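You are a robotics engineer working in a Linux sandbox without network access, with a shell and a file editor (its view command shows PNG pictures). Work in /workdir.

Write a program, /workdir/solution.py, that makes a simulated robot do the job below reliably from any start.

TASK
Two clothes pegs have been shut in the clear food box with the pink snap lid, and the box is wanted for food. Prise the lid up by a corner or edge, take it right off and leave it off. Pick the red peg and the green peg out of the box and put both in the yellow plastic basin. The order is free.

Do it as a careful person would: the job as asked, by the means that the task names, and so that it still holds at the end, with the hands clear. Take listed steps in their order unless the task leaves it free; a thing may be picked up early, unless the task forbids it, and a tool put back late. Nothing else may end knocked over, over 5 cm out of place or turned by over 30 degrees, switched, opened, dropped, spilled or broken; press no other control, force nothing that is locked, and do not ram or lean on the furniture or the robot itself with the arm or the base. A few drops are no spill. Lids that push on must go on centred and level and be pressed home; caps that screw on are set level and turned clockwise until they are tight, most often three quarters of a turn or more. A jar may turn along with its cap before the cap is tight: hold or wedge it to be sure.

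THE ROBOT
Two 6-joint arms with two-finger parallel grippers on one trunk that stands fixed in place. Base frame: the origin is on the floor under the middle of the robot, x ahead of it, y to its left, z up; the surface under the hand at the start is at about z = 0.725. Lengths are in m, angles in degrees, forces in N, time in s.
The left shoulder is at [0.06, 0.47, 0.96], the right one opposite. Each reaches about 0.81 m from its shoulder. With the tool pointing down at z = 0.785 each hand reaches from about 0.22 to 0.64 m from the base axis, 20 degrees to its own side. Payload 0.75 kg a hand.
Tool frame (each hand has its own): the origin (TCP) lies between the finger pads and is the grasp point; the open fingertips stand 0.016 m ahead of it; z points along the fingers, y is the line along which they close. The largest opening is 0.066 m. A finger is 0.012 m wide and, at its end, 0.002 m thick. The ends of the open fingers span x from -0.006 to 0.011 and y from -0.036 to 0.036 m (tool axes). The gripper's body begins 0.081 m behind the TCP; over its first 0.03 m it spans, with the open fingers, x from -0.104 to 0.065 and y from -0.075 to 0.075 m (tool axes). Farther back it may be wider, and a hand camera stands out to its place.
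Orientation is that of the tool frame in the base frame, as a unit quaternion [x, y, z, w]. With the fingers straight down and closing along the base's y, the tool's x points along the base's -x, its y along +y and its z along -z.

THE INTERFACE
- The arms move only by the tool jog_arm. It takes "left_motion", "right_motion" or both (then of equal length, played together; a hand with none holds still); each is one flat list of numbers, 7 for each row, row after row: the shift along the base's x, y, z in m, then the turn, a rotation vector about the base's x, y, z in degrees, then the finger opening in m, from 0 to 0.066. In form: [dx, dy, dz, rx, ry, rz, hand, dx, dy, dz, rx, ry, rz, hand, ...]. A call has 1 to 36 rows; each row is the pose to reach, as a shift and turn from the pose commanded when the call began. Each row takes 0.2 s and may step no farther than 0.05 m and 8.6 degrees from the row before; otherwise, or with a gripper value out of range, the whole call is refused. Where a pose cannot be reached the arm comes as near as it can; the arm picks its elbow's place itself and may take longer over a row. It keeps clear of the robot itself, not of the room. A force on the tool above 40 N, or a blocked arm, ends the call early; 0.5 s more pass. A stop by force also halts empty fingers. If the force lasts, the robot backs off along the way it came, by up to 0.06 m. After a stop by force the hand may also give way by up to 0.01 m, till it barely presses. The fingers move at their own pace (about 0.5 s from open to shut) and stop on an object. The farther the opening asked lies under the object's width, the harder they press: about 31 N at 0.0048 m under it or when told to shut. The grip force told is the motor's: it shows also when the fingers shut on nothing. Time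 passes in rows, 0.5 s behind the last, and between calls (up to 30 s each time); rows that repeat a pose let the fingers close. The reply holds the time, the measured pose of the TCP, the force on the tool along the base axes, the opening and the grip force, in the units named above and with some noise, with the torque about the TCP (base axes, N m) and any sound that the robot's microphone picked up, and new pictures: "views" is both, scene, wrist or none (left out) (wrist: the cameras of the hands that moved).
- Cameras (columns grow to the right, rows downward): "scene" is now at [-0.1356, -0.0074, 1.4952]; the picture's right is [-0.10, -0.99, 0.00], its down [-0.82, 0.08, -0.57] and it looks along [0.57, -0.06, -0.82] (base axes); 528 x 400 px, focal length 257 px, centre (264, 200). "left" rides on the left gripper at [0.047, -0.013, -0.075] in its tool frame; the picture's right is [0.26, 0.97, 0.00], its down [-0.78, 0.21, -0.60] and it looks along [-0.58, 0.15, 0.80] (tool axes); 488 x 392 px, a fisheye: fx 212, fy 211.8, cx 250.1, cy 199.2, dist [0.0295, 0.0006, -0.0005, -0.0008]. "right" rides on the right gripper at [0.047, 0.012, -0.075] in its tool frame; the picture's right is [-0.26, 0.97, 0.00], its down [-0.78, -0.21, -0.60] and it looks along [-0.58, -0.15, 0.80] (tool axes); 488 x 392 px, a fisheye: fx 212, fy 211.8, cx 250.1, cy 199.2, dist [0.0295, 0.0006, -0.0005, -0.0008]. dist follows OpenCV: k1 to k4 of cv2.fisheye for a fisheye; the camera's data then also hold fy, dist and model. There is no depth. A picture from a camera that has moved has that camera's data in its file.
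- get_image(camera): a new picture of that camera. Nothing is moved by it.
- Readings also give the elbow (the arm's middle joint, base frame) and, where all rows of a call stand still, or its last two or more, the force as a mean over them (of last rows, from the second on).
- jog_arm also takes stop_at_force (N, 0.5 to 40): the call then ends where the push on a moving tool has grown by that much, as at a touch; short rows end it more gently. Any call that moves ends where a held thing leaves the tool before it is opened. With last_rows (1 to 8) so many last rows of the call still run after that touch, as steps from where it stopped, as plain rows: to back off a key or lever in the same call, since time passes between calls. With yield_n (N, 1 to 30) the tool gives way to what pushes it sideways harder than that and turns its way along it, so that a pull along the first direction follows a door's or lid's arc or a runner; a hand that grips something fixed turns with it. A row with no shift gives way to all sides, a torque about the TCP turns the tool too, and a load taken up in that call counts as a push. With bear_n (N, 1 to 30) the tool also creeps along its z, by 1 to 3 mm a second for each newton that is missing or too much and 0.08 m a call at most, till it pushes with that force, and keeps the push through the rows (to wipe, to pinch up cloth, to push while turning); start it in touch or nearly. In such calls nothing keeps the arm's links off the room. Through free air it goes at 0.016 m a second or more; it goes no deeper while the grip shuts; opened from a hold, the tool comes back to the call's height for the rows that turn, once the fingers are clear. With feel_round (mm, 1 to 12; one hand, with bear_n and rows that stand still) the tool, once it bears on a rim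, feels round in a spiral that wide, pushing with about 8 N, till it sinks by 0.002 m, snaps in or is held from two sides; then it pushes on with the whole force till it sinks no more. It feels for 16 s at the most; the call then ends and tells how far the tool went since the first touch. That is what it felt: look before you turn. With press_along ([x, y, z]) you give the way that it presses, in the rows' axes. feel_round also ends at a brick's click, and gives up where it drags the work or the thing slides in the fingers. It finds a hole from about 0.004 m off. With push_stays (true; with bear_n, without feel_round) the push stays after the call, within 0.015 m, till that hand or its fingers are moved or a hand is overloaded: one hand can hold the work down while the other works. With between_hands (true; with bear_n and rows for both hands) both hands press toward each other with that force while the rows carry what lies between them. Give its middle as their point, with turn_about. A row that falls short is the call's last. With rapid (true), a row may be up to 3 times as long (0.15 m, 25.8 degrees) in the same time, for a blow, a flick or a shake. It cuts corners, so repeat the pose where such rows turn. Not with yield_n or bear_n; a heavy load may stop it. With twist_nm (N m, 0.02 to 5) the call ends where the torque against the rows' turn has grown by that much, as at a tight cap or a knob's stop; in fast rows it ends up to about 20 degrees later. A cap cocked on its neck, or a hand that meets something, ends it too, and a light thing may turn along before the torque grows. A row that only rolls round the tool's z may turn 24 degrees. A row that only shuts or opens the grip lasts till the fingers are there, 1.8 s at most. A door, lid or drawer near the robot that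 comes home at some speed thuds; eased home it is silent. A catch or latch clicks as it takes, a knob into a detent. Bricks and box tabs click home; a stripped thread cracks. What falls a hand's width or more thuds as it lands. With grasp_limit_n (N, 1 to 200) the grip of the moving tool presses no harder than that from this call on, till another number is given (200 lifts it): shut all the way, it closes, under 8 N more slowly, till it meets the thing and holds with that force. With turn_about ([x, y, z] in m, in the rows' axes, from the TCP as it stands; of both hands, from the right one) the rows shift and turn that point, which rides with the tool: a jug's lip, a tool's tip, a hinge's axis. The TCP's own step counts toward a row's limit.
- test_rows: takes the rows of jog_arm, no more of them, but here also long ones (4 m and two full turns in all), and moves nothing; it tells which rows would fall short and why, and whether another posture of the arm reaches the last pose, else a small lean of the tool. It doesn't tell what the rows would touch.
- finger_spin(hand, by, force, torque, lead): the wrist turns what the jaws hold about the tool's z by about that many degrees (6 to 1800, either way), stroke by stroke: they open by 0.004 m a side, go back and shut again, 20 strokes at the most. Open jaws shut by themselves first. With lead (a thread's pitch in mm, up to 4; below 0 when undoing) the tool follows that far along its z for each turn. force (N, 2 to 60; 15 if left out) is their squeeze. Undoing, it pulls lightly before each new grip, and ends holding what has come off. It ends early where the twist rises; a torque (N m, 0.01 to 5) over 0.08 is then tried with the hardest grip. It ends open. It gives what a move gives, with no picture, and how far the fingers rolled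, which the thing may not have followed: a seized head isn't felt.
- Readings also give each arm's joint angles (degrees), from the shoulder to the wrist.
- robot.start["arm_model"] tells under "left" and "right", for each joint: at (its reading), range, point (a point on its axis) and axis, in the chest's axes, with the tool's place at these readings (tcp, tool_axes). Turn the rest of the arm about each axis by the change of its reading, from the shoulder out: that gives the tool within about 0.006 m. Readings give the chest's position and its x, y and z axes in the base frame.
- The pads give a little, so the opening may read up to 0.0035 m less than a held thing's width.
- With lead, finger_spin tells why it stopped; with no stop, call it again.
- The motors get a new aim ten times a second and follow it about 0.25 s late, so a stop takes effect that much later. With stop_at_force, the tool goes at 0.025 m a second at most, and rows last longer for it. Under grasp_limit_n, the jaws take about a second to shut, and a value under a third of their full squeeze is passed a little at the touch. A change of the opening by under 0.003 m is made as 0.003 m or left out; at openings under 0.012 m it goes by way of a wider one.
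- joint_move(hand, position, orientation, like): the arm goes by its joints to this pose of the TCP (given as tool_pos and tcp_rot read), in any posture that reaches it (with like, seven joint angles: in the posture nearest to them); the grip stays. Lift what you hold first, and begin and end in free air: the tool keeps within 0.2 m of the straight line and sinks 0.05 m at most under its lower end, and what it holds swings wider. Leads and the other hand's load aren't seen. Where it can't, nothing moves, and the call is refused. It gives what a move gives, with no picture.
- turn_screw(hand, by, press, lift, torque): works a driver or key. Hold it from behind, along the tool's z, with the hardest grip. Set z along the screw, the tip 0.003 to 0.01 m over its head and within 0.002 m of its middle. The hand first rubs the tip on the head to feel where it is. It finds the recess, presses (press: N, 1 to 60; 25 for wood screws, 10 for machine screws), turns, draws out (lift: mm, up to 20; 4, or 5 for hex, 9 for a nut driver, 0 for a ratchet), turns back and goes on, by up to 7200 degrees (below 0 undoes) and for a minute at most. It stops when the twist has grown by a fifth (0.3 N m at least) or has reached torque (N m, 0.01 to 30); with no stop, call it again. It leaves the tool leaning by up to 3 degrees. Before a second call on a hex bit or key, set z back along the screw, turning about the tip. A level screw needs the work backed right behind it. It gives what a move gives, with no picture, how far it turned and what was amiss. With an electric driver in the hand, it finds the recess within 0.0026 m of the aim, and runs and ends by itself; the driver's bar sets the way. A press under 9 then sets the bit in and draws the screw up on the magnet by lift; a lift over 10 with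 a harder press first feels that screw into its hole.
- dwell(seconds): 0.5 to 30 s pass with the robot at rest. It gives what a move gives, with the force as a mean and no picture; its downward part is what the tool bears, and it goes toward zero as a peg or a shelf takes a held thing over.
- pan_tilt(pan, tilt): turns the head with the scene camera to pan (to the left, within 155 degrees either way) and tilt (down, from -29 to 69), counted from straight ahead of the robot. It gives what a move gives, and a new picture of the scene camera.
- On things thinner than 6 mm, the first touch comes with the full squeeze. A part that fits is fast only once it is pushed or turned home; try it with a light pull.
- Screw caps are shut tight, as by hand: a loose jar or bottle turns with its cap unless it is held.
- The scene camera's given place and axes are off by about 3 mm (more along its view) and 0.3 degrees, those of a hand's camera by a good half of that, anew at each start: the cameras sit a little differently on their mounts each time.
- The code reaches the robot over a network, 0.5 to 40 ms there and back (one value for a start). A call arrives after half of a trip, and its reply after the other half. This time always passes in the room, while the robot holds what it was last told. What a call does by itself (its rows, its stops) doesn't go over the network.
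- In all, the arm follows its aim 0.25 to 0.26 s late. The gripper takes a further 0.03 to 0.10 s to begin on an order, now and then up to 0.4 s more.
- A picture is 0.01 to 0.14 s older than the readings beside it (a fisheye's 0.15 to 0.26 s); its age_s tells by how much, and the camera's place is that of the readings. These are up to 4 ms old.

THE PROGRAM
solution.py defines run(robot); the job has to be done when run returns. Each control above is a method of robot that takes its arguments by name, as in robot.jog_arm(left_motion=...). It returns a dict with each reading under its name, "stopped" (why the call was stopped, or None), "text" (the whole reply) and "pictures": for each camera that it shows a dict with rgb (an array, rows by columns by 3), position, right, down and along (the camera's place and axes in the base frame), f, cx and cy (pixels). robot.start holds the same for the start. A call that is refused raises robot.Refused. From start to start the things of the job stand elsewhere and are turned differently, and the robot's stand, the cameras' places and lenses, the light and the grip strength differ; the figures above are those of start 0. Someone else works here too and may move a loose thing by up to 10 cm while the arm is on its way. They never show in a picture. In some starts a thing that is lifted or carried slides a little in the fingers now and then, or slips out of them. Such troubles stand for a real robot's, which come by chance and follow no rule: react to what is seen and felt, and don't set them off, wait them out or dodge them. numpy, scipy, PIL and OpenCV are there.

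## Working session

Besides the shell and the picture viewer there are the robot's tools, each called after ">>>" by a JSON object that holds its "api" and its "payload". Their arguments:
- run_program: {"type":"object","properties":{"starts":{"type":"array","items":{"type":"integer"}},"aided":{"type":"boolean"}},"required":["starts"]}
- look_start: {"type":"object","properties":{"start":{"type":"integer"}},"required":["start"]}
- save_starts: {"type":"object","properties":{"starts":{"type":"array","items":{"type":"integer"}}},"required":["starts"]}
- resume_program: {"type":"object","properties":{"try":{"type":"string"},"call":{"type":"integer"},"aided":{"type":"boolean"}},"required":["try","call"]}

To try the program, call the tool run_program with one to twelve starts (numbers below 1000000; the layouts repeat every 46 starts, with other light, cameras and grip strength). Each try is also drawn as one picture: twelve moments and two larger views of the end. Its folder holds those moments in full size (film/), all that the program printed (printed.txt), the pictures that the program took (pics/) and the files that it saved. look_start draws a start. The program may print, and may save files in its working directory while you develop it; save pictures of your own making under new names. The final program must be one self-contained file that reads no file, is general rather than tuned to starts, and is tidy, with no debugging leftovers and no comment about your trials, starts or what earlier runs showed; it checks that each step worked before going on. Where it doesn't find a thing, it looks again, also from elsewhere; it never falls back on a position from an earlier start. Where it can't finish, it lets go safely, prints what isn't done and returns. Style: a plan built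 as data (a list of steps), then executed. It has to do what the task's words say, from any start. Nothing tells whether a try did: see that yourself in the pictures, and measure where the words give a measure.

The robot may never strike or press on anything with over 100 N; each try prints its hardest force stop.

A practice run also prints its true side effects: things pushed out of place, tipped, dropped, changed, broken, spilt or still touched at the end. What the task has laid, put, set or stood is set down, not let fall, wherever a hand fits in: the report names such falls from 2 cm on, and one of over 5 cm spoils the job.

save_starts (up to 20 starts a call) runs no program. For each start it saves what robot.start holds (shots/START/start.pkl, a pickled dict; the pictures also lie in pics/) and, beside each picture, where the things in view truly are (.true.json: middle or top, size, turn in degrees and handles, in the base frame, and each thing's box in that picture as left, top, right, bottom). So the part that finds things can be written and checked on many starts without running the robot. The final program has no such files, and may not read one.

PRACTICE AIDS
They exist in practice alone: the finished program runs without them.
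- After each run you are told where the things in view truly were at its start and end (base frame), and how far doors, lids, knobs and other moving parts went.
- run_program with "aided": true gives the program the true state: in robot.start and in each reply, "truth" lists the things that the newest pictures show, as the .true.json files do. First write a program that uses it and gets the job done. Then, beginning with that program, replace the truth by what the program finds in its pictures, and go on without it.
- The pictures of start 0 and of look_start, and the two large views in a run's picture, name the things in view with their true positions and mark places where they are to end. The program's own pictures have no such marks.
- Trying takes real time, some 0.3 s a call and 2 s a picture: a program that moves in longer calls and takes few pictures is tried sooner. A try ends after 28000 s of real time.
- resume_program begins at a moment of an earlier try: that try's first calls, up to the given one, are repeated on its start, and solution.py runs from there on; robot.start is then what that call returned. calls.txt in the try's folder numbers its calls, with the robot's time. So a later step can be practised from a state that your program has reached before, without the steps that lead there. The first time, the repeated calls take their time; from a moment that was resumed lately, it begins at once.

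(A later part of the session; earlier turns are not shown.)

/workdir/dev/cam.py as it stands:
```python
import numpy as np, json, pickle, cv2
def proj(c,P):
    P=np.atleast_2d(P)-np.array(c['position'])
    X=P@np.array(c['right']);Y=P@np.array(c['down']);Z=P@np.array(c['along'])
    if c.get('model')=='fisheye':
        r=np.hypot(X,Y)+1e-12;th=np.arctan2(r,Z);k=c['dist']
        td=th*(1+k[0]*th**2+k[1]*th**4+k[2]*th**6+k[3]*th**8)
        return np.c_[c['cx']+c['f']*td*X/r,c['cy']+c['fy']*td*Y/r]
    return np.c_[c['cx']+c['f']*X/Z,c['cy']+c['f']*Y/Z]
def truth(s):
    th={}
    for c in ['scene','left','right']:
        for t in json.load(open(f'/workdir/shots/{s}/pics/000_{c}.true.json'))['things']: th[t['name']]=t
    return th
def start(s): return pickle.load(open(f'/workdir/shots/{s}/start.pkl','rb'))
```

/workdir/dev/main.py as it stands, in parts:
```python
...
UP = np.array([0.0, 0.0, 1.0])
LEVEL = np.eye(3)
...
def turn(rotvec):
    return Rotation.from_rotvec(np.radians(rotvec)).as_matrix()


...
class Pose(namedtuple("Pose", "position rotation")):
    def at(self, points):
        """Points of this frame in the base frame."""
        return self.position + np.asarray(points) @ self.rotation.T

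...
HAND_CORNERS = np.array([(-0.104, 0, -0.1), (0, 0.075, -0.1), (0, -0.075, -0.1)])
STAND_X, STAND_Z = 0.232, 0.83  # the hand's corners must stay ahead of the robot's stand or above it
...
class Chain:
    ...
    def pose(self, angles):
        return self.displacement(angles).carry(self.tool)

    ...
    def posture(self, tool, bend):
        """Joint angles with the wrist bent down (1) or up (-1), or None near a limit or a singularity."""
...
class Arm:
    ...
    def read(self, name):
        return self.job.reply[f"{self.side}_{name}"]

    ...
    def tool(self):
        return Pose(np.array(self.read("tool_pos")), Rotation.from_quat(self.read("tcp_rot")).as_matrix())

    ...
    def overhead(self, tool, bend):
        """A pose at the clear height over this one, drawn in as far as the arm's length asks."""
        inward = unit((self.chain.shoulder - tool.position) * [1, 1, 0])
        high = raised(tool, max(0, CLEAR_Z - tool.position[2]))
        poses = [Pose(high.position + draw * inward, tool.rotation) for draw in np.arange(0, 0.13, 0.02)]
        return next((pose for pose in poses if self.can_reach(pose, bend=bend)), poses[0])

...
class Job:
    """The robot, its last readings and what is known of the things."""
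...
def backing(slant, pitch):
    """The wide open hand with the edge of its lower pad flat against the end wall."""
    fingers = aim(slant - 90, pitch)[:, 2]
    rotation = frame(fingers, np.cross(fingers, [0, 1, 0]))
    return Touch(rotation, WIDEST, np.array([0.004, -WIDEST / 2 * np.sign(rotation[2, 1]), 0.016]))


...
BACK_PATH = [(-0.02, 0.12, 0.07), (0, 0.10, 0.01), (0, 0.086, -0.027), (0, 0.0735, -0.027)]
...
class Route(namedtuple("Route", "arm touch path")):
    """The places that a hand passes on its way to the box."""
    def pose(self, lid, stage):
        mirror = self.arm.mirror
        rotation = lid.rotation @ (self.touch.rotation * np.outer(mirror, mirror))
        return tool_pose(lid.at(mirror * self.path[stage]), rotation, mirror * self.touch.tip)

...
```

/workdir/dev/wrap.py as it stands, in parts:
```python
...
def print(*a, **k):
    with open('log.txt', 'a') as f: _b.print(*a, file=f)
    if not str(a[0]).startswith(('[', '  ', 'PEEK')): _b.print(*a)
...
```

```bash
cd /workdir; sed -n 330,720p dev/main.py
```

```text
        labels = cv2.connectedComponents(cv2.morphologyEx(bare.astype(np.uint8), cv2.MORPH_OPEN, disc(1)))[1]
        table = bare & (np.bincount(labels[around], minlength=labels.max() + 1) > 30)[labels]
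        self.room = distance_transform_edt(np.pad(table, 1))[1:-1, 1:-1] * self.CELL

    def room_at(self, points):
        cells = (np.atleast_2d(points)[:, :2] - self.corner) / self.CELL
        return map_coordinates(self.room, cells.T, order=1)


# ---------------------------------------------------------------------- arms

TIP = np.array([0.003, 0.0, 0.016])  # midway between the fingertips, in the tool frame
HAND_CORNERS = np.array([(-0.104, 0, -0.1), (0, 0.075, -0.1), (0, -0.075, -0.1)])
STAND_X, STAND_Z = 0.232, 0.83  # the hand's corners must stay ahead of the robot's stand or above it
WIDEST = 0.066
BEST_LEAN = 12  # keeps the backs of the fingers off the box's far wall
CLEAR_Z = LID_Z + 0.13  # at this height a hand in any orientation clears the things of the job


class Chain:
    """Joint model of one arm: turret, shoulder, elbow and a roll-pitch-roll wrist."""

    JOINTS = [0, 1, 3, 4, 5, 6]
    STIFFNESS = np.array([250, 180, 330, 400, 400, 400])  # N m per radian
    # By friction the first three joints trail their commands: so far turning back, so far turning on.
    PLAY = np.array([[-0.15, -2.25, -0.65], [0.15, -0.2, 0.05]])

    def __init__(self, start, side):
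        model = start["arm_model"][side]
        chest = Pose(np.array(start["chest position"]), np.array(start["chest axes"]).T)
        self.zero, self.limits = (np.array(model[key])[self.JOINTS] for key in ("at", "range"))
        self.points = chest.at(np.array(model["point"])[self.JOINTS])
        self.axes = [unit(chest.rotation @ model["axis"][k]) for k in self.JOINTS]
        self.tool = Pose(chest.at(model["tcp"]), turn(rotvec_of(chest.rotation @ np.array(model["tool_axes"]).T)))
        self.shoulder, elbow, wrist = self.points[[1, 2, 4]]
        self.upper, self.fore = elbow - self.shoulder, wrist - elbow
        self.hand_length = np.linalg.norm(self.tool.position - wrist)

    def displacement(self, angles):
        moved = Pose(np.zeros(3), LEVEL)
        for angle, zero, point, axis in zip(angles, self.zero, self.points, self.axes):
            spin = turn((angle - zero) * axis)
            moved = Pose(moved.at(point - spin @ point), moved.rotation @ spin)
        return moved

    def pose(self, angles):
        return self.displacement(angles).carry(self.tool)

    def arm_angles(self, tool):
        """Angles of the first three joints, which bring the wrist to its place."""
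        span = tool.at([0, 0, -self.hand_length]) - self.shoulder
        length, upper, fore = (np.linalg.norm(v) for v in (span, self.upper, self.fore))
        lift, dip = (np.degrees(np.arccos(np.clip((a * a + length * length - b * b) / (2 * a * length), -1, 1)))
                     for a, b in ((upper, fore), (fore, upper)))
        return self.zero[:3] + [(bearing(span) - bearing(self.upper + self.fore)) * self.axes[0][2],
                                elevation(self.upper) - elevation(span) - lift,
                                lift + dip - elevation(self.upper) + elevation(self.fore)]

    def posture(self, tool, bend):
        """Joint angles with the wrist bent down (1) or up (-1), or None near a limit or a singularity."""
        length = np.linalg.norm(tool.at([0, 0, -self.hand_length]) - self.shoulder)
        if not 0.15 < length < np.linalg.norm(self.upper) + np.linalg.norm(self.fore) - 0.02:
            return None
        arm = self.arm_angles(tool)
        straight, carried = self.pose([*arm, 0, 0, 0]).rotation, self.displacement(arm).rotation
        forearm = frame(straight[:, 2], carried @ self.axes[2])
        wrist = forearm.T @ tool.rotation @ straight.T @ forearm
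        angles = np.r_[arm, np.degrees([
            np.arctan2(*bend * wrist[:2, 2] * [1, -1]) * np.sign(carried @ self.axes[3] @ forearm[:, 2]),
            np.arccos(np.clip(wrist[2, 2], -1, 1)) * bend,
            np.arctan2(*bend * wrist[2, :2]) * np.sign(self.axes[5] @ self.tool.rotation[:, 2])])]
        margin = np.minimum(angles - self.limits[:, 0], self.limits[:, 1] - angles)
        return angles if (margin > [5, 4, 5, 8, 5, 15]).all() and abs(angles[4]) > 15 else None

    def swung(self, tool, change):
        """Where a tool pose goes when the first three joints turn by so much."""
        angles = self.arm_angles(tool)
        return self.displacement(angles + change).carry(self.displacement(angles).inverse().carry(tool))

    def move(self, angles, change):
        return self.pose(angles).move_to(self.pose(angles + change))

    def levers(self, angles):
        """For each joint, the torque that it takes per unit of force and of torque at the tool."""
        return np.array([self.move(angles, nudge) for nudge in 0.01 * np.eye(6)]) * np.repeat([np.degrees(100), 100], 3)


def tool_pose(point, rotation, tip=TIP):
    return Pose(np.asarray(point) - rotation @ tip, rotation)


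def raised(tool, height):
    return Pose(tool.position + height * UP, tool.rotation)


def hover(tool, height):
    """A tool pose drawn back along the fingers."""
    return Pose(tool.at([0, 0, -height]), tool.rotation)


class Arm:
    def __init__(self, job, side):
        self.job, self.side = job, side
        self.chain = Chain(job.robot.start, side)
        self.opening = WIDEST
        self.play = Chain.PLAY.mean(axis=0)
        self.load = None  # the name of what the fingers hold
        self.held = None  # the pose of a held peg in the tool frame
        self.sag = 0.012  # how much higher the fingertips read than they are
        self.doubt = 0.05  # a thing seen farther than this from where the head saw it is taken to have been moved
        self.mirror = np.array([1, np.sign(self.chain.shoulder[1]), 1])
        self.rest = self.chain.shoulder + self.mirror * [0.26, 0.1, 0.03]

    def read(self, name):
        return self.job.reply[f"{self.side}_{name}"]

    @property
    def tool(self):
        return Pose(np.array(self.read("tool_pos")), Rotation.from_quat(self.read("tcp_rot")).as_matrix())

    @property
    def tip(self):
        return self.tool.at(TIP)

    @property
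    def angles(self):
        return np.array(self.read("joint angles"))[Chain.JOINTS]

    @property
    def efforts(self):
        """The joints' torques beyond those that bear the arm."""
        return -self.chain.levers(self.angles) @ np.r_[self.read("wrist_force"), self.read("torque")]

    def can_reach(self, *tools, bend=1):
        x, _, z = np.vstack([tool.at(HAND_CORNERS) for tool in tools]).T
        clear = ((x > STAND_X) | (z > STAND_Z)).all()
        return clear and all(self.chain.posture(tool, bend) is not None for tool in tools)

    def command(self, control, aimed, **arguments):
        """Make a call that aims the first three joints at these angles, and note how far they trail."""
        self.play = Chain.PLAY[1] * [0, 1, 0]  # as it is left if the call ends in a stop
        self.job.call(control, **arguments)
        self.play = np.clip(aimed - self.chain.arm_angles(self.tool), *Chain.PLAY)

    def motion(self, moves):
        return {f"{self.side}_motion": np.ravel([[*move, self.opening] for move in moves]).tolist()}

    def play_rows(self, moves, aimed):
        self.command("jog_arm", aimed, **self.motion(moves))

    def jog(self, move, pace=0.035, hold=0, uptake=1):
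        """Shift and turn the command, after taking up the play of the joints that have to reverse."""
        start, end = self.tool, self.tool.moved(move)
        change = self.chain.arm_angles(end) - self.chain.arm_angles(start)
        play = self.play + uptake * np.select([change < -0.12, change > 0.12], Chain.PLAY - self.play)
        first, last = (start.move_to(self.chain.swung(tool, play - self.play)) for tool in (start, end))
        count = int(min(32, 1 + max(np.linalg.norm(move[:3]) / pace, np.linalg.norm(move[3:]) / 7)))
        self.play_rows([*np.linspace(first, last, count + 1), *[last] * hold], self.chain.arm_angles(end) + play)

    def reach(self, tool, tries=1, near=0.0015, **style):
        """Command what is missing to the pose, again and again: the soft joints stop short of a command."""
        for _ in range(tries):
            self.jog(self.tool.move_to(tool), **style)
            missing = tool.at(TIP) - self.tip
            if missing[2] < -0.02:
                raise Setback(f"something is under the {self.side} hand")
            if np.linalg.norm(missing) < near:
                break

    def slide(self, shift, **style):
        self.reach(Pose(self.tool.position + shift, self.tool.rotation), **style)

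    def sink(self, tool):
        """Lower the hand to a pose, at last in small steps, till it touches down; tells whether it did."""
        self.reach(raised(tool, 0.009), pace=0.006)
        lags = [0]
        while self.tool.position[2] > tool.position[2] - 0.03:
            goal = self.tool.position[2] - 0.004
            self.slide(-0.004 * UP)
            lags.append(self.tool.position[2] - goal)
            if sum(lags[-2:]) > 0.005:
                self.slide(sum(lags[-3:]) * UP, uptake=0.3)  # eases the pressure without lifting
                return True
        return False

    def rise(self, height):
        """Leave a touch straight upward, so that nothing is dragged along, then draw back along the fingers."""
        self.slide(0.025 * UP, tries=2, near=0.012, pace=0.008)
        self.reach(hover(self.tool, height - 0.025), tries=2, near=0.015, pace=0.015)

    def overhead(self, tool, bend):
        """A pose at the clear height over this one, drawn in as far as the arm's length asks."""
        inward = unit((self.chain.shoulder - tool.position) * [1, 1, 0])
        high = raised(tool, max(0, CLEAR_Z - tool.position[2]))
        poses = [Pose(high.position + draw * inward, tool.rotation) for draw in np.arange(0, 0.13, 0.02)]
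        return next((pose for pose in poses if self.can_reach(pose, bend=bend)), poses[0])

    def swing(self, tool, bend):
        posture = self.chain.posture(tool, bend)
        if posture is None:
            raise Setback(f"the {self.side} arm does not reach there")
        self.command("joint_move", posture[:3], hand=self.side, position=tool.position.tolist(),
                     orientation=Rotation.from_matrix(tool.rotation).as_quat().tolist(),
                     like=np.insert(posture, 2, 0).tolist())

    def travel(self, tool, bend=1):
        """Go to a pose in free air by way of the clear height, in two legs if there is no direct way."""
        if self.tool.position[2] < CLEAR_Z - 0.03:
            self.reach(self.overhead(self.tool, np.sign(self.angles[4])))
        high = self.overhead(tool, bend)
        try:
            self.swing(high, bend)
        except Refusal:
            halfway = np.r_[(self.tool.position + high.position)[:2] / 2, CLEAR_Z + 0.04]
            self.swing(Pose(halfway, aim(bearing(halfway - self.chain.shoulder), 60)), 1)
            self.swing(high, bend)
        self.reach(tool, tries=2, near=0.008)

    def park(self):
        if apart(self.tool.position, self.rest) > 0.05:
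            self.travel(Pose(self.rest, aim(0, 90)))

    def grip(self, opening):
        self.opening = opening
        self.jog(STILL, hold=2)

    def holds(self, least, most):
        return self.opening == 0 and least < self.read("opening") < most

    def upright(self, point, headings, most_lean):
        """An orientation with the fingers down on a point, at the first heading that the wrist can roll to.

        The hand leans toward the shoulder as far as it takes to keep the elbow bent:
        in a stretched arm the joints' friction reads as a large force.  It leans less to its sides,
        so that both fingertips come down.
        """
        for heading in headings:
            away = (point - self.chain.shoulder) @ turn(heading * UP) * [1, 0.5, 0]
            for lean in [*range(BEST_LEAN, most_lean + 1, 3), *range(BEST_LEAN - 3, -7, -3)]:
                tool = tool_pose(point, turn(heading * UP) @ turn(lean * unit(np.cross(away, UP))) @ aim(0, 90))
                posture = self.chain.posture(tool, 1)
                if (posture is not None and posture[2] > 72 - 0.6 * lean and abs(posture[5] - self.angles[5]) < 170
                        and self.can_reach(hover(tool, -0.02), hover(tool, 0.12))):
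                    return tool.rotation
        return None

    def look(self):
        self.jog(STILL)
        picture = self.job.picture("get_image", self.side, camera=self.side)
        finger = FINGER + [0, self.read("opening") / 2, 0]
        picture.hide([self.tool.at(finger * [1, side, 1]) for side in (-1, 1)])
        if self.load in PEGS:
            picture.hide([self.tool.at(self.held.at(np.vstack(PEG_BODIES)))])
        return picture

    def see(self, picture, shape, expected, spread, within):
        pose = find(picture, shape, expected, spread, within)
        if pose is None:
            self.doubt = min(self.doubt + 0.02, 0.09)  # it may be this arm's readings that are off
            raise Setback(f"the {self.side} hand does not see the {shape.name} where it was")
        return pose


# ----------------------------------------------------------------------- job

HEAD_VIEWS = [(8, 52), (-20, 48), (30, 48), (0, 64)]  # pan and tilt
HEAD_SPREAD = (30, 30, 4, 3, 3, 15)  # how far off a guess may be, in millimetres and degrees
LOOSE_SPREAD = (50, 50, 40, 10, 10, 30)
HAND_SPREAD = (30, 30, 30, 6, 6, 10)
CLOSE_SPREAD = (8, 8, 8, 2, 2, 4)
BASIN_SPREAD = (30, 30, 20, 2, 2, 1)
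PEG_SPREAD = (30, 30, 30, 1.5, 1.5, 30)


class Job:
    """The robot, its last readings and what is known of the things."""

    def __init__(self, robot):
        self.robot, self.reply = robot, robot.start
        self.gains = {name: white_balance(data["rgb"]) for name, data in robot.start["pictures"].items()}
        self.arms = self.left, self.right = Arm(self, "left"), Arm(self, "right")
        self.box = self.lid = self.basin = self.table = None
        self.lid_state = "shut"  # then "loose", then "lifted"
        self.prise_count = 0
        self.pinch_missed = False
        self.handled = False  # whether the hands have been at the box since the last survey
        self.upset = STILL.copy()  # how far they have moved it in all
        self.pegs = {}  # where each was last seen or let go
        self.missed = {colour: [] for colour in PEGS}  # places where it has since been sought in vain

    def send(self, control, **arguments):
        """Make a call and listen for the lid."""
        try:
            reply = getattr(self.robot, control)(**arguments)
        except self.robot.Refused as refusal:
            raise Refusal(f"{control} was refused: {refusal}") from None
        heard = str(reply.get("heard"))
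        if self.lid_state == "shut" and "pop" in heard:
            self.lid_state = "loose"
        elif "snap" in heard and (self.lid_state == "loose" or self.left.load == "lid"):
            self.lid_state = "shut"
        return reply

    def call(self, control, **arguments):
        self.reply = self.send(control, **arguments)
        if self.reply["stopped"]:
            raise Setback(self.reply["stopped"])

    def picture(self, control, name, **arguments):
        return Picture(self.send(control, **arguments)["pictures"][name], self.gains[name])

    def head_views(self):
        for arm in self.arms:
            arm.park()
        for pan, tilt in HEAD_VIEWS:
            yield self.picture("pan_tilt", "scene", pan=pan, tilt=tilt)

    def jog_both(self, aims, changes):
        """Change the aims of the joints of both arms at once."""
        left, right = (arm.motion([arm.chain.move(angles, share * change) for share in (0.35, 0.7, 1, 1, 1)])
                       for arm, angles, change in zip(self.arms, aims, changes))
        self.call("jog_arm", **left, **right)


def survey(job):
    """Find the lid, the basin and the bare table with the head camera."""
    middle = np.array([0.5, 0.0, 0.0])
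    on_box = job.lid_state != "lifted"
    height, spread = (LID_Z, HEAD_SPREAD) if on_box else (BASIN_RIM_Z, LOOSE_SPREAD)
    lid = basin = None
    for picture in job.head_views():
        basin = basin or find(picture, BASIN, Pose(middle + BASIN_RIM_Z * UP, LEVEL), HEAD_SPREAD, 0.6)
        lid = lid or find(picture, LID, Pose(middle + height * UP, LEVEL), spread, 0.9)
        if basin and lid:
            if on_box:
                job.upset += job.box.move_to(lid.levelled()) if job.handled else STILL
                job.box, job.handled = lid.levelled(), False
            job.lid, job.basin, job.table = lid, basin, TableMap(picture, job.box.position)
            return
    raise Setback("the lid and the basin are not both in sight")


# ------------------------------------------------------------------- the lid
# Places are given in the lid's frame, whose y axis runs along the box toward the left hand.
# They are those of the left hand; the right hand takes their mirror image.

# A way to hold the hand and its fingers, the point of them that is aimed, and the bend of the wrist.
Touch = namedtuple("Touch", "rotation opening tip bend", defaults=(TIP, 1))


def backing(slant, pitch):
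    """The wide open hand with the edge of its lower pad flat against the end wall."""
    fingers = aim(slant - 90, pitch)[:, 2]
    rotation = frame(fingers, np.cross(fingers, [0, 1, 0]))
    return Touch(rotation, WIDEST, np.array([0.004, -WIDEST / 2 * np.sign(rotation[2, 1]), 0.016]))


def prising(slant, pitch):
    """The hand with the corner of its lower pad on the end wall; the fingers' shells would slide there."""
    fingers = aim(slant - 90, pitch)[:, 2]
    rotation = frame(fingers, np.array([0, 1, -0.1])) @ turn(-3 * UP)
    return Touch(rotation, 0.008, np.array([-0.001, 0, 0.016]), -1)


BACKINGS = [backing(slant, pitch) for pitch in (36, 32, 28) for slant in (10, 0, 20, 30, 40)]
BACK_PATH = [(-0.02, 0.12, 0.07), (0, 0.10, 0.01), (0, 0.086, -0.027), (0, 0.0735, -0.027)]
PRISES = [prising(slant, 14) for slant in (32, 25, 18, 40, 48)]
PRISE_PATH = [(-0.01, 0.14, 0.075), (0, 0.11, 0.048), (0.003, 0.094, -0.017), (0.003, 0.0755, -0.017)]
PUSHES = [*(Touch(aim(-90, pitch, roll), 0.036) for roll in (180, 0) for pitch in (55, 62, 48, 68)),
          *BACKINGS, *(Touch(aim(-90, pitch, roll), 0.036) for pitch in (76, 84) for roll in (0, 180))]
PINCHES = [Touch(aim(-90, 10, roll), 0.032) for roll in (90, 270)]
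PINCH_PATH = [(0, 0.13, 0.06), (0, 0.10, 0.004), (0, 0.071, 0.004)]
WALLS = (0.060, 0.078)  # how far the long walls and the end walls are from the middle
LATER_SHOVE = np.array([0.008, -0.014, 0])  # taking the lid and the pegs moves the light box by about this much
CLAMP_FORCE = 26
CLAMP_SHARES = np.array([[1, 1, 0.9, 1, 1, 1], [1, 1.2, 0.65, 1, 1, 1]])  # of the joints' loads; friction bears the rest
LAY_PATH = [(0.06, 22), (0.04, 30), (0.022, 38), (0.012, 44)]  # height of the fingertips, pitch


class Route(namedtuple("Route", "arm touch path")):
    """The places that a hand passes on its way to the box."""

    def pose(self, lid, stage):
        mirror = self.arm.mirror
        rotation = lid.rotation @ (self.touch.rotation * np.outer(mirror, mirror))
        return tool_pose(lid.at(mirror * self.path[stage]), rotation, mirror * self.touch.tip)

    def begin(self, lid):
        self.arm.opening = self.touch.opening
        self.arm.travel(self.pose(lid, 0), self.touch.bend)
```

```bash
cd /workdir; sed -n 720,1020p dev/main.py
```

```text
    def sight(self, expected):
        """Where the hand sees the lid from the start of the route, if need be from higher up.

        The fingers may hide much of a lid that is far off, so the hand then moves over and looks anew.
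        """
        arm = self.arm
        lid = find(arm.look(), LID, expected, HAND_SPREAD, arm.doubt)
        if lid is None:
            arm.slide(0.04 * UP)
            lid = see_lid(arm, expected, HAND_SPREAD, arm.doubt)
        elif np.linalg.norm(lid.position - expected.position) < 0.035:
            return lid
        arm.reach(self.pose(lid, 0), tries=2, near=0.005)
        return see_lid(arm, lid, HAND_SPREAD, 0.04)


def route_to(arm, lid, touches, path):
    """The route with the first of the touches that the arm reaches, or None."""
    for touch in touches:
        route = Route(arm, touch, path)
        poses = [route.pose(lid, stage) for stage in range(len(path))]
        if arm.can_reach(arm.overhead(poses[0], touch.bend), *poses, bend=touch.bend):
            return route
    return None


def need_route(arm, lid, touches, path):
    route = route_to(arm, lid, touches, path)
    if route is None:
        raise Setback(f"the {arm.side} hand does not reach the box")
    return route


def see_lid(arm, expected, spread, within):
    return arm.see(arm.look(), LID, expected, spread, within)


def squared(job, lid):
    """A pose of the lid, turned back toward the way the box stood before the hands turned it."""
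    return Pose(lid.position, turn(-np.clip(job.upset[5], -15, 15) * UP) @ lid.rotation)


def push_route(arm, lid, touch, shift, depth):
    """The route of a hand that pushes by this much in the lid's axes, with its fingertips so far under the lid."""
    shift = shift * arm.mirror
    axis = np.argmax(np.abs(shift[:2]))
    length, way = abs(shift[axis]), np.sign(shift[axis]) * LEVEL[axis]
    course = way + np.clip(shift / length - way, -0.2, 0.2) * [1, 1, 0]
    wall = -WALLS[axis] * course - depth * UP
    path = [wall - 0.036 * way + (depth + 0.05) * UP, wall - 0.026 * way,
            wall + length * course, wall + length * course - 0.015 * way]
    return route_to(arm, lid, [touch._replace(rotation=turn((bearing(way) + 90) * UP) @ touch.rotation)], path)


def push(job, shift, depth=0.03):
    """Push the box if a hand gets behind it, by choice with two fingertips apart so that it goes square."""
    routes = (push_route(arm, squared(job, job.lid), touch, shift, depth) for touch in PUSHES for arm in job.arms)
    route = next(filter(None, routes), None)
    if route is None:
        return
    arm = route.arm
    route.begin(squared(job, job.lid))
    lid = squared(job, route.sight(job.lid))
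    job.handled = True
    arm.reach(route.pose(lid, 1), tries=3, near=0.003, pace=0.015)
    arm.reach(route.pose(lid, 2), tries=2, near=0.003, pace=0.005)
    arm.reach(route.pose(lid, 3))
    arm.reach(hover(arm.tool, 0.05))
    survey(job)


def prise_routes(job, lid):
    """Routes of the prising and the backing hand, for each way round that is in reach and clear of the basin."""
    ways = [(route_to(priser, lid, PRISES, PRISE_PATH), route_to(backer, lid, BACKINGS, BACK_PATH))
            for priser, backer in (job.arms, job.arms[::-1])]
    return [(prise, back) for prise, back in ways if prise and back
            and apart(prise.pose(lid, 2).at([0, 0, -0.1]), job.basin.position) > 0.14]


def bring_in_reach(job):
    """Push the box toward the right hand if that cannot get to it.

    Before a long push it is drawn in, which keeps the left hand clear of what the box stands on.
    """
    for _ in range(4):
        distance = next((distance for distance in np.arange(0, 0.2, 0.005)
                         if prise_routes(job, Pose(job.lid.at([0, -distance, 0]), job.lid.rotation))), None)
        if distance is None:
            break
        if distance == 0:
            return
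        if distance > 0.02 and job.upset[:3] @ job.box.rotation[:, 0] > -0.01:
            push(job, -np.clip(0.55 * distance, 0.02, 0.033) * LEVEL[0])
        else:
            push(job, -(distance + 0.013) * LEVEL[1])
    raise Setback("the box is out of the right hand's reach")


def squeeze(job):
    """The force between the hands along the box, from the efforts of the turrets, which rub least."""
    levers = [-arm.mirror[1] * arm.chain.levers(arm.angles)[0, :2] for arm in job.arms]
    return np.linalg.solve(levers, [arm.efforts[0] for arm in job.arms]) @ job.box.rotation[:2, 1]


def clamp_box(job):
    """Press the hands toward each other; returns the joints' aims and the changes that end the pressure.

    The turrets make up the force and keep the hands from sliding along the walls.  In the right arm,
    which is the more stretched, every move jolts the force reading, so the left one finishes alone.
    """
    def span():
        return job.box.local(job.left.tip) - job.box.local(job.right.tip)

    first_span, last = span(), 0
    aims = first_aims = np.array([arm.angles + np.r_[arm.play, 0, 0, 0] for arm in job.arms])
    for stage, force in enumerate(CLAMP_FORCE * np.array([0.15, 0.4, 0.7, 1, 1, 1, 1])):
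        slip, gap, _ = span() - first_span
        lack = force - squeeze(job)
        if abs(slip) > 0.018 or gap < -0.016 or (stage == 6 and lack > force / 2):
            job.jog_both(aims, first_aims - aims)
            raise Setback("the box does not stay between the hands")
        if force == last and lack < 1.5:
            break
        changes = np.zeros((2, 6))
        for arm, shares, change in zip(job.arms, CLAMP_SHARES, changes):
            levers = arm.chain.levers(arm.angles)[:, :3] @ job.box.rotation[:, 1]
            torques = -arm.mirror[1] * levers * shares
            if force > last:
                wanted = np.r_[lack * torques[0], (force - last) * torques[1:]]
                wanted[1:3] += (last * torques - arm.efforts)[1:3] / (stage + 1.5)
                wanted[0] -= 0.35 * slip / levers[0] * Chain.STIFFNESS[0]
            else:
                wanted = 1.5 * lack * torques * (arm is job.left)
            change[:] = np.degrees(wanted / Chain.STIFFNESS)
        job.jog_both(aims, changes)
        aims, last = aims + changes, force
    return aims, first_aims - aims


def prise_lid(job):
    """Clamp the box endwise between the hands and spread the fingers of one under the lid's edge.

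    The lower finger holds the wall down while the upper one lifts the lid.
    """
    if job.lid_state != "shut":
        return
    bring_in_reach(job)
    ways = prise_routes(job, job.lid)
    prise, back = ways[job.prise_count // 2 % len(ways)]
    prise.begin(job.lid)
    back.begin(job.lid)

    lid = back.sight(job.lid)
    back.arm.reach(back.pose(lid, 1), tries=2, near=0.005)
    lid = see_lid(back.arm, lid, CLOSE_SPREAD, 0.02)
    job.handled = True
    for stage in (2, 3):
        back.arm.reach(back.pose(lid, stage), tries=2, near=0.003, pace=0.012)

    lid = prise.sight(job.lid)
    prise.arm.reach(prise.pose(lid, 1), tries=3, near=0.002, pace=0.012)
    lid = see_lid(prise.arm, lid, HAND_SPREAD, 0.02)
    lid = raised(lid, -0.003 * (job.prise_count % 2))
    job.prise_count += 1
    for stage in (2, 3):
        prise.arm.reach(prise.pose(lid, stage), tries=3, near=0.002, pace=0.012)

    release = clamp_box(job)
    for opening in (0.022, 0.032, 0.044):
        if job.lid_state == "shut":
            prise.arm.grip(opening)
    prise.arm.grip(prise.arm.opening + 0.007)  # a lid that has only just let go would snap back
    job.jog_both(*release)
    outward = prise.arm.mirror[1] * job.box.rotation[:, 1]
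    back.arm.slide(-0.015 * outward, tries=2, near=0.005, pace=0.008)
    prise.arm.grip(prise.touch.opening)  # lowers the lid and draws the fingertip out of its groove
    prise.arm.slide(0.03 * outward, tries=2, near=0.005, pace=0.008)
    back.arm.reach(hover(back.arm.tool, 0.05), tries=2, near=0.015, pace=0.015)
    survey(job)
    if job.lid_state == "shut":
        raise Setback("the lid did not pop")


def return_box(job):
    for _ in range(2):
        back = -job.upset[:3] @ squared(job, job.box).rotation - LATER_SHOVE
        if np.linalg.norm(back[:2]) > 0.036 or abs(job.upset[5]) > 22:
            push(job, back * max(1, 0.015 / np.linalg.norm(back[:2])))


def lay_poses(place, roll):
    """Tool poses that lay a lid, held by its end, down on the table at a level pose."""
    return [tool_pose(place.at([0, 0.07, height]), place.rotation @ aim(-90, pitch, roll))
            for height, pitch in LAY_PATH]


def lid_place(job, roll):
    """The nearest stretch of bare table that has room for the lid and the hand behind it."""
    footprint = np.vstack([ring(0.058, 0.08, 0, 5), [(0, y, 0) for y in np.arange(-0.06, 0.17, 0.02)]])
    places = [Pose(np.array([job.box.position[0] + x, job.box.position[1] + y, TABLE_Z]), turn(heading * UP))
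              for x in np.arange(-0.14, 0.15, 0.02) for y in np.arange(0.2, 0.45, 0.02) for heading in (0, 25)]

    def cost(place):
        room = min(job.table.room_at(place.at(footprint)).min(), 0.03)
        return apart(place.position, job.box.position) + 0.002 * place.heading - 10 * room

    for place in sorted(places, key=cost):
        if job.left.can_reach(*lay_poses(raised(place, job.left.sag), roll)):
            return raised(place, job.left.sag)
    raise Setback("there is no place for the lid")


def lay_lid(job):
    """Set the held lid's far end on the table, then ease the grip and tip the hand out from under it."""
    left = job.left
    roll = 90 if left.tool.rotation[2, 1] > 0 else 270
    place = lid_place(job, roll)
    first, *rest = lay_poses(place, roll)
    left.reach(raised(first, max(0.05, left.tip[2] - first.at(TIP)[2])), pace=0.025)
    left.reach(first, tries=3, near=0.003, pace=0.012)
    left.load = None
    left.grip(0.016)
    for pose in rest:
        left.reach(pose, pace=0.006)
    left.grip(0.026)
    left.slide(0.03 * place.rotation[:, 1] + 0.006 * UP, pace=0.008)


def lift_lid(job):
    """Pinch the loose lid by its end and lift it clear of the box."""
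    left = job.left
    pinch = need_route(left, job.lid, PINCHES, PINCH_PATH)
    pinch.begin(job.lid)
    lid = pinch.sight(job.lid)
    left.reach(pinch.pose(lid, 1), tries=3, near=0.002, pace=0.02)
    lid = see_lid(left, lid, CLOSE_SPREAD, 0.02)
    job.handled = True
    left.reach(pinch.pose(lid, 2), tries=3, near=0.002, pace=0.006)
    left.grip(0)
    if job.lid_state == "shut" or not left.holds(0.004, 0.016):
        job.pinch_missed = job.lid_state != "shut"
        left.grip(pinch.touch.opening)
        raise Setback("the fingers did not get the loose lid")
    if job.lid_state == "loose":
        left.sag = left.tip[2] - LID_Z - 0.005
    left.load, job.lid_state = "lid", "lifted"
    left.slide(0.06 * UP, tries=2, near=0.01, pace=0.01)


def lid_is_off(job):
    x, y, _ = np.abs(job.box.local(job.lid.position))
    return job.lid_state == "lifted" and (x > 0.13 or y > 0.17 or job.lid.position[2] < BOX_FLOOR_Z + 0.01)


def remove_lid(job):
    if not job.left.load:
        if lid_is_off(job):
            return
        if job.pinch_missed:  # the lid may have jumped back from the rim, so that its end does not stand out
            push(job, 0.02 * LEVEL[1], depth=0.003)
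            job.pinch_missed = False
        prise_lid(job)
        return_box(job)
        lift_lid(job)
    lay_lid(job)
    survey(job)
    if not lid_is_off(job):
        raise Setback("the lid is still at the box")


# ------------------------------------------------------------------ the pegs

EASY_LEAN, BASIN_LEAN, MOST_LEAN = 18, 33, 45
# The looks on the way down to a peg: what `find` needs, then where to go from the grasp, in the peg's axes.
# The fingers pass the rim over the peg's middle, since its nose may lie close to a wall.
# From low down a wall may hide the peg's tails, so the last look hardly changes its height.
PEG_LOOKS = [((PEG_SPREAD, 0.2, 0.5), (-0.02, 0, 0.08)),
             ((PEG_SPREAD, 0.03, 0.5), (-0.009, 0, 0.025)),
             (((8, 8, 1, 1, 1, 4), 0.015, 0.2), (0, 0, 0.025))]


def near_headings(heading):
    return [heading + change for change in (0, 30, -30, 60, -60, 90, -90)]


def box_floor(job):
    return job.box.position + (BOX_FLOOR_Z - LID_Z) * UP


def basin_floor(basin):
    return basin.position - BASIN_DEPTH * UP


def serves(arm, point, lean):
    return arm.upright(point, near_headings(0), lean) is not None


def nearest_arm(job, point):
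    return min(job.arms, key=lambda arm: apart(arm.chain.shoulder, point))
```

```bash
cd /workdir; sed -n 1020,1290p dev/main.py; cat dev/t49.py
```

```text
def patches(picture, colour, z, near):
    """Rough poses of the patches of a peg's colour that are no larger than a peg, the nearest first."""
    found = []
    for blob in picture.blobs(PEGS[colour], least=3 if picture.fisheye is None else 25):
        points = picture.on_level(np.argwhere(blob)[:, ::-1], z)
        if np.ptp(points, axis=0).max() < 0.1:
            found.append(blob_poses(picture, PEGS[colour], blob, z)[0])
    return sorted(found, key=lambda peg: apart(peg.position, near))


def expect_peg(job, colour):
    """Where to look for a peg: where it last was or, failing that, where the head camera sees its colour."""
    in_box = Pose(box_floor(job) + PEG_HEIGHT / 2 * UP, job.box.rotation)
    last, missed = job.pegs.get(colour, in_box), job.missed[colour]
    if not missed:
        return last

    def untried(places):
        return [place for place in places if apart(place.position, last.position) < 0.5
                and all(apart(place.position, other) > 0.04 for other in missed)]

    for picture in job.head_views():
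        for place in untried(patches(picture, colour, TABLE_Z + 0.025, last.position)):
            return place
    return (untried([Pose(basin_floor(job.basin), LEVEL), in_box]) + [last])[0]


def go_over(job, arm, point, heading, height):
    """Send a free hand to look down on a point, with the other one out of its way."""
    for other in job.arms:
        if other is not arm:
            other.park()
    rotation = arm.upright(point, near_headings((heading + 90) % 180 - 90), MOST_LEAN)
    if rotation is None:
        raise Setback(f"the {arm.side} hand does not reach there")
    arm.travel(hover(tool_pose(point, rotation), height))


def grasp_pose(arm, peg, other):
    """Fingers across the peg between its spring and its nose, where they best clear the other peg."""
    def clearance(offset):
        if other is None:
            return 0
        fingers = peg.at([offset + (x, y, 0) for x in (-0.009, 0, 0.009) for y in (-0.014, 0.014)])
        limbs = other.at([(x, side * (0.005 - min(x, 0) / 5), 0)
                          for x in np.linspace(-0.031, 0.031, 21) for side in (-1, 1)])
        return min(0.007, min(apart(finger, limb) for finger in fingers for limb in limbs))

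    offsets = np.array([(x, y, 0) for x in (0.007, 0.01, 0.013, 0.016) for y in (0, 0.002, -0.002)])
    point = peg.levelled().at(max(offsets, key=clearance) - PEG_HEIGHT / 2 * UP)
    headings = sorted((peg.heading, peg.heading + 180), key=lambda h: -aim(h, 90)[:, 0] @ arm.tool.rotation[:, 0])
    rotation = arm.upright(point, headings, MOST_LEAN)
    if rotation is None:
        raise Setback(f"the {arm.side} hand does not reach the peg")
    return tool_pose(point, rotation)


def pick_peg(job, arm, colour, expected):
    """Come down on a peg in stages, looking anew at each, pinch it and lift it."""
    other_colour, = set(PEGS) - {colour}
    arm.opening = 0.026
    go_over(job, arm, expected.position, expected.heading, 0.12)
    peg, other = expected, None
    for tolerances, offset in PEG_LOOKS:
        picture = arm.look()
        seen = find(picture, PEGS[colour], peg.levelled(), *tolerances)
        if seen is None:
            if peg is expected:
                job.missed[colour].append(expected.position)
            raise Setback(f"the {arm.side} hand does not see the {colour} peg where it was")
        peg = job.pegs[colour] = seen
        job.missed[colour] = []
        other = find(picture, PEGS[other_colour], other or peg, PEG_SPREAD, 0.07) or other
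        grasp = grasp_pose(arm, peg, other)
        waypoint = Pose(grasp.position + peg.levelled().rotation @ offset, grasp.rotation)
        arm.reach(waypoint, tries=3, near=0.002, pace=0.015)
    arm.sink(grasp)
    arm.grip(0)
    if not arm.holds(0.004, 0.019):
        arm.grip(0.026)
        raise Setback(f"the fingers did not get the {colour} peg")
    arm.load, arm.held = colour, grasp.inverse().carry(peg)
    floor = BOX_FLOOR_Z if apart(peg.position, job.box.position) < 0.13 else TABLE_Z
    arm.sag = np.clip(arm.tip[2] - floor, -0.005, 0.03)
    arm.rise(0.09)


def setting_pose(arm, point, rotation):
    """The tool pose that has the middle of the held peg over a point, with the fingertips at its height."""
    return tool_pose(point + rotation @ (TIP - arm.held.position) * [1, 1, 0], rotation)


def carry(arm, point, height):
    """Take the held peg over a point at a safe height; returns the hand's orientation there."""
    rotation = arm.upright(point, near_headings(bearing(-arm.tool.rotation[:, 0])), MOST_LEAN)
    if rotation is None:
        raise Setback(f"the {arm.side} hand does not reach the place for the peg")
    above = hover(setting_pose(arm, point, rotation), height)
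    safe = max(above.position[2], LID_Z + 0.06)
    if arm.tool.position[2] < safe - 0.02:
        arm.slide((safe - arm.tool.position[2]) * UP)
    arm.reach(Pose(np.r_[above.position[:2], safe], rotation), tries=2, near=0.01, pace=0.025)
    return rotation


def set_down(job, arm, point, rotation):
    """Lower the held peg till it touches down at about this point, let go and draw back."""
    tool = setting_pose(arm, point, rotation)
    for height in (arm.tool.position[2] - tool.position[2], 0.03):
        arm.reach(raised(tool, height), tries=2, near=0.003, pace=0.015)
    if not arm.sink(tool):
        raise Setback("the peg did not touch down")
    job.pegs[arm.load], arm.load = arm.tool.carry(arm.held), None
    arm.grip(0.024)
    arm.rise(0.06)


def table_spot(job, arms):
    """A place of bare table, away from the box and the basin, that these arms reach with the least stretch."""
    points = job.table.points[::2, ::2].reshape(-1, 3)

    def distances(place):
        return np.linalg.norm((points - place)[:, :2], axis=1)

    room = job.table.room_at(points)
    stretch = np.max([distances(arm.chain.shoulder) for arm in arms], axis=0)
    lacks = [1.5 * (0.07 - room), 0.2 - distances(job.box.position), 0.13 - distances(job.basin.position)]
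    order = np.argsort(np.maximum(stretch, 0.58) + 0.05 * stretch + 3 * np.maximum(lacks, 0).sum(axis=0))
    possible = (points[:, 0] > STAND_X + 0.04) & (room > 0.018) & (stretch < 0.68)
    for point in points[order[possible[order]]]:
        if all(serves(arm, point, BASIN_LEAN) for arm in arms):
            return point
    raise Setback("there is no place on the table for the peg")


def put_on_table(job, arm, arms):
    spot = table_spot(job, arms) + arm.sag * UP
    set_down(job, arm, spot, carry(arm, spot, 0.1))


def see_basin(arm, expected, within):
    picture = arm.look()
    basin = arm.see(picture, BASIN, expected.levelled(), BASIN_SPREAD, within)
    floor = basin_floor(basin)
    inside = {colour for colour in PEGS if colour != arm.load
              and any(apart(peg.position, floor) < 0.055 for peg in patches(picture, colour, floor[2] + 0.01, floor))}
    return basin, inside


def put_in_basin(job, arm):
    colour = arm.load
    carry(arm, basin_floor(job.basin), 0.15)
    basin, _ = see_basin(arm, job.basin, arm.doubt)
    rotation = carry(arm, basin_floor(basin), 0.12)
    aside = rotation @ [0, 0.011 if colour == "green" else -0.011, 0.02] * [1, 1, 0]  # room for the leaning fingers
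    arm.reach(hover(setting_pose(arm, basin_floor(basin) + aside, rotation), 0.08), tries=2, near=0.005, pace=0.02)
    basin, _ = see_basin(arm, basin, 0.025)
    set_down(job, arm, basin_floor(basin) + aside, rotation)
    arm.reach(hover(setting_pose(arm, basin_floor(basin), rotation), 0.11), tries=2, near=0.015)
    if colour not in see_basin(arm, basin, 0.1)[1]:
        raise Setback(f"the {colour} peg is not seen in the basin")


def pegs_in_basin(job):
    arm = nearest_arm(job, job.basin.position)
    arm.opening = WIDEST
    go_over(job, arm, basin_floor(job.basin), 0, 0.13)
    return see_basin(arm, job.basin, arm.doubt)[1]


def move_peg(job, colour):
    """Take a peg to the basin, handing it on by way of the table if one arm cannot do it all."""
    basin = basin_floor(job.basin)
    for _ in range(3):
        arm = next((arm for arm in job.arms if arm.load == colour), None)
        if arm is None:
            peg = expect_peg(job, colour)
            if apart(peg.position, basin) < 0.1 and colour in pegs_in_basin(job):
                return
            arm = nearest_arm(job, basin)
            if not serves(arm, peg.position, EASY_LEAN if apart(peg.position, job.box.position) < 0.13 else BASIN_LEAN):
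                arm = nearest_arm(job, peg.position)
            pick_peg(job, arm, colour, peg)
        if arm is nearest_arm(job, basin) or serves(arm, basin, BASIN_LEAN):
            put_in_basin(job, arm)
            return
        put_on_table(job, arm, job.arms)
    raise Setback(f"the {colour} peg did not get to the basin")


def check_pegs(job):
    """Look into the basin once more and fetch a peg that is not there."""
    for colour in set(PEGS) - pegs_in_basin(job):
        move_peg(job, colour)
        raise Setback(f"the {colour} peg had to be fetched again")


# ------------------------------------------------------------------ the plan

def clear_hands(job):
    for arm in job.arms:
        arm.park()


def regroup(job):
    """After a setback: note what was lost, draw the hands back the way they came and take a fresh look."""
    for arm in job.arms:
        if arm.load and not arm.holds(0.003, 0.02):
            if arm.load in PEGS:
                job.pegs[arm.load] = Pose(np.r_[arm.tip[:2], BOX_FLOOR_Z], LEVEL)
            arm.load = None
        if arm.load == "lid":
            return
        if arm.tip[2] < LID_Z + 0.03:
            arm.reach(hover(arm.tool, 0.05), tries=2, near=0.015, pace=0.015)
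    survey(job)


def let_go(job):
    """Set down whatever is still held and draw the hands back."""
    for arm in job.arms:
        if arm.load == "lid":
            lay_lid(job)
        elif arm.load:
            put_on_table(job, arm, [arm])
    clear_hands(job)


Step = namedtuple("Step", "title action arguments tries")

PLAN = [
    Step("find the box and the basin", survey, (), 2),
    Step("prise the lid up", prise_lid, (), 7),
    Step("push the box back", return_box, (), 3),
    Step("take the lid off", remove_lid, (), 6),
    Step("put the green peg in the basin", move_peg, ("green",), 8),
    Step("put the red peg in the basin", move_peg, ("red",), 8),
    Step("check the basin", check_pegs, (), 4),
    Step("clear the hands", clear_hands, (), 2),
]
GIVE_UP = Step("let go", let_go, (), 3)


def carry_out(job, step):
    for attempt in range(step.tries):
        try:
            if attempt:
                regroup(job)
            step.action(job, *step.arguments)
            return True
        except Setback as setback:
            print(f"{step.title}: {setback}")
    return False


def run(robot):
    job = Job(robot)
    for index, step in enumerate(PLAN):
        if not carry_out(job, step):
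            carry_out(job, GIVE_UP)
            print("Not done:", "; ".join(step.title for step in PLAN[index:]))
            return
    print("Done: the lid is off and both pegs are in the basin.")
import sys,numpy as np
sys.path.insert(0,'dev')
from main import *
from cam import truth,start
class R: Refused=RuntimeError
r=R(); r.start=start(34); job=Job(r); job.basin=Pose(np.array([0.36,0.072,0.776]),LEVEL)
for x in (0.365,0.375):
  print('x',x)
  for hd in (-6,-3,-1.3,0,1.5,3,6):
    row=[]
    for y in np.arange(0.22,0.3,0.005):
        lid=Pose(np.array([x,y,0.818]),turn([1.3,-1.8,0])@turn(hd*UP))
        p=route_to(job.left,lid,PRISES,PRISE_PATH); b=route_to(job.right,lid,BACKINGS,BACK_PATH)
        ix=lambda r,T: '--' if r is None else '%2d'%[k for k,t in enumerate(T) if t is r.touch][0]
        row.append(ix(p,PRISES)[1]+'/'+ix(b,BACKINGS))
    print('%5.1f'%hd,*row)
print('     ',*['%4d'%round(y*1000) for y in np.arange(0.22,0.3,0.005)])
```

```bash
cd /workdir; python3 dev/t49.py; cat > dev/t50.py <<'E'
import sys,numpy as np
sys.path.insert(0,'dev')
from main import *
from cam import truth,start
class R: Refused=RuntimeError
r=R(); r.start=start(34); job=Job(r); job.basin=Pose(np.array([0.36,0.072,0.776]),LEVEL)
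arm=job.right
def why(tool):
    ch=arm.chain
    x,_,z=tool.at(HAND_CORNERS).T
    s=''
    if not ((x>STAND_X)|(z>STAND_Z)).all(): s+='S'
    length = np.linalg.norm(tool.at([0, 0, -ch.hand_length]) - ch.shoulder)
    if length>=np.linalg.norm(ch.upper) + np.linalg.norm(ch.fore) - 0.02: return s+'L'
    if ch.posture(tool,1) is None: s+='P'
    return s or '.'
for hd in (-3,-1.3,1.5):
  lid=Pose(np.array([0.37,0.258,0.818]),turn([1.3,-1.8,0])@turn(hd*UP))
  print('heading',hd)
  for pitch in (36,32,28,24):
    row=[]
    for slant in (0,5,10,15,20,25,30,35,40):
        rt=Route(arm,backing(slant,pitch),BACK_PATH)
        poses=[rt.pose(lid,k) for k in range(4)]
        row.append('%-8s'%''.join(why(p)[0] for p in [arm.overhead(poses[0],1),*poses]))
    print(pitch,*row)
E
python3 dev/t50.py
```

```text
x 0.365
 -6.0 0/11 0/11 0/11 0/11 0/11 0/-- 0/-- 0/-- 0/-- 0/ 1 0/ 1 0/ 1 0/-- 0/-- 0/-- 0/--
 -3.0 0/10 0/10 0/11 0/-- 0/-- 0/-- 0/-- 0/-- 0/-- 0/-- 0/ 1 0/-- 0/ 0 0/-- 0/-- 0/--
 -1.3 0/10 0/10 0/10 0/10 0/10 0/10 0/-- 0/-- 0/-- 0/-- 0/-- 0/-- 0/ 0 0/-- 0/-- 0/--
  0.0 0/ 5 0/ 5 0/ 5 0/ 5 0/ 5 0/10 0/10 0/10 0/10 0/10 0/-- 0/-- 0/-- 0/-- 0/-- 0/--
  1.5 0/ 5 0/ 5 0/ 5 0/ 5 0/ 5 0/10 0/10 0/10 0/10 0/10 0/10 0/10 0/10 0/-- 0/-- 0/--
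  3.0 0/ 5 0/ 5 0/ 5 0/ 5 0/ 5 0/10 0/10 0/10 0/10 0/10 0/10 0/10 0/10 0/-- 0/-- 0/--
  6.0 0/ 5 0/ 5 0/ 5 0/ 5 0/ 5 0/10 0/10 0/10 0/10 0/10 0/10 0/10 0/-- 0/-- 0/-- 0/--
x 0.375
 -6.0 0/11 0/11 0/11 0/11 0/-- 0/-- 0/-- 0/-- 0/-- 0/ 1 0/ 1 0/-- 0/-- 0/-- 0/-- 0/--
 -3.0 0/10 0/10 0/10 0/-- 0/-- 0/-- 0/-- 0/-- 0/-- 0/-- 0/-- 0/ 0 0/-- 0/-- 0/-- 0/--
 -1.3 0/ 5 0/ 5 0/10 0/10 0/10 0/10 0/10 0/10 0/-- 0/-- 0/-- 0/-- 0/-- 0/-- 0/-- 0/--
  0.0 0/ 5 0/ 5 0/ 5 0/ 5 0/ 5 0/10 0/10 0/10 0/10 0/10 0/10 0/10 0/-- 0/-- 0/-- 0/--
  1.5 0/ 5 0/ 5 0/ 5 0/ 5 0/ 5 0/10 0/10 0/10 0/10 0/10 0/10 0/10 0/-- 0/-- 0/-- 0/--
  3.0 0/ 5 0/ 5 0/ 5 0/ 5 0/10 0/10 0/10 0/10 0/10 0/10 0/10 0/10 0/-- 0/-- 0/-- 0/--
  6.0 0/ 5 0/ 5 0/ 5 0/ 5 0/10 0/10 0/10 0/10 0/10 0/10 0/10 0/-- 0/-- 0/-- 0/-- 0/--
       220  225  230  235  240  245  250  255  260  265  270  275  280  285  290  295
heading -3
36 ..PP.    .PPPP    .PPP.    PPPPP    PPPSS    PPPSS    ..PSS    ...SS    ...SS   
32 .PPPP    .PPPP    PPPPP    PPPSS    PPPSS    PPPSS    .PPSS    ..SSS    ..SSS   
28 .PPPP    .....    .PPPP    .PPSS    PPPSS    .PSSS    .PSSS    ..SSS    ..SSS   
24 .....    .....    ...SS    .P.SS    PPSSS    ..SSS    ..SSS    ..SSS    ..SSS   
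heading -1.3
36 .PPP.    .PPPP    .PPPP    .PPPP    PPPSS    PPPSS    .PPSS    ...SS    ...SS   
32 .PPPP    .PPPP    .PPPP    PPPSS    PPPSS    PPPSS    PPPSS    ..SSS    ..SSS   
28 .PPPP    .....    .P..P    .PPSS    PPPSS    .PSSS    .PSSS    ..SSS    ..SSS   
24 .....    .....    .....    .P.SS    PPSSS    .PSSS    ..SSS    ..SSS    ..SSS   
heading 1.5
36 .PPP.    PPPPP    .PPPP    .PPPP    PPPPP    PPPSS    PPPSS    ..PSS    ...SS   
32 .PPPP    .PPPP    .PP.P    PPPPP    PPPPP    PPPSS    PPPSS    .PSSS    ..SSS   
28 .PPPP    .....    .....    .PPPP    .PPPP    PPSSS    .PSSS    .PSSS    ..SSS   
24 .P..P    .....    .....    .....    .P..P    PPPPP    ..SSS    ..SSS    ..SSS   
```

```bash
cd /workdir; python3 - <<'E'
import re
p='dev/main.py'; s=open(p).read()
s=s.replace("for pitch in (36, 32, 28) for slant in (10, 0, 20, 30, 40)]","for pitch in (36, 32, 28, 26) for slant in (10, 5, 0, 20, 30, 40)]")
open(p,'w').write(s)
E
python3 dev/t49.py
```

```text
x 0.365
 -6.0 0/13 0/13 0/13 0/13 0/13 0/13 0/19 0/19 0/19 0/ 2 0/ 1 0/ 1 0/ 1 0/-- 0/-- 0/--
 -3.0 0/ 7 0/12 0/13 0/13 0/13 0/13 0/13 0/13 0/13 0/13 0/ 2 0/ 1 0/ 0 0/19 0/-- 0/--
 -1.3 0/12 0/12 0/12 0/12 0/12 0/12 0/13 0/13 0/13 0/13 0/19 0/19 0/ 0 0/-- 0/-- 0/--
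  0.0 0/ 6 0/ 6 0/ 6 0/ 6 0/ 6 0/12 0/12 0/12 0/12 0/12 0/18 0/18 0/19 0/-- 0/-- 0/--
  1.5 0/ 6 0/ 6 0/ 6 0/ 6 0/ 6 0/12 0/12 0/12 0/12 0/12 0/12 0/12 0/12 0/18 0/18 0/--
  3.0 0/ 6 0/ 6 0/ 6 0/ 6 0/ 6 0/12 0/12 0/12 0/12 0/12 0/12 0/12 0/12 0/18 0/-- 0/--
  6.0 0/ 6 0/ 6 0/ 6 0/ 6 0/ 6 0/12 0/12 0/12 0/12 0/12 0/12 0/12 0/18 0/-- 0/-- 0/--
x 0.375
 -6.0 0/ 7 0/13 0/13 0/13 0/13 0/13 0/13 0/13 0/19 0/ 1 0/ 1 0/ 1 0/-- 0/-- 0/-- 0/--
 -3.0 0/12 0/12 0/12 0/13 0/13 0/13 0/13 0/13 0/13 0/19 0/19 0/ 0 0/-- 0/-- 0/-- 0/--
 -1.3 0/ 6 0/ 6 0/12 0/12 0/12 0/12 0/12 0/12 0/13 0/18 0/19 0/19 0/-- 0/-- 0/-- 0/--
  0.0 0/ 6 0/ 6 0/ 6 0/ 6 0/ 6 0/12 0/12 0/12 0/12 0/12 0/12 0/12 0/18 0/18 0/-- 0/--
  1.5 0/ 6 0/ 6 0/ 6 0/ 6 0/ 6 0/12 0/12 0/12 0/12 0/12 0/12 0/12 0/18 0/18 0/-- 0/--
  3.0 0/ 6 0/ 6 0/ 6 0/ 6 0/12 0/12 0/12 0/12 0/12 0/12 0/12 0/12 0/18 0/-- 0/-- 0/--
  6.0 0/ 6 0/ 6 0/ 6 0/ 6 0/12 0/12 0/12 0/12 0/12 0/12 0/12 0/18 0/-- 0/-- 0/-- 0/--
       220  225  230  235  240  245  250  255  260  265  270  275  280  285  290  295
```

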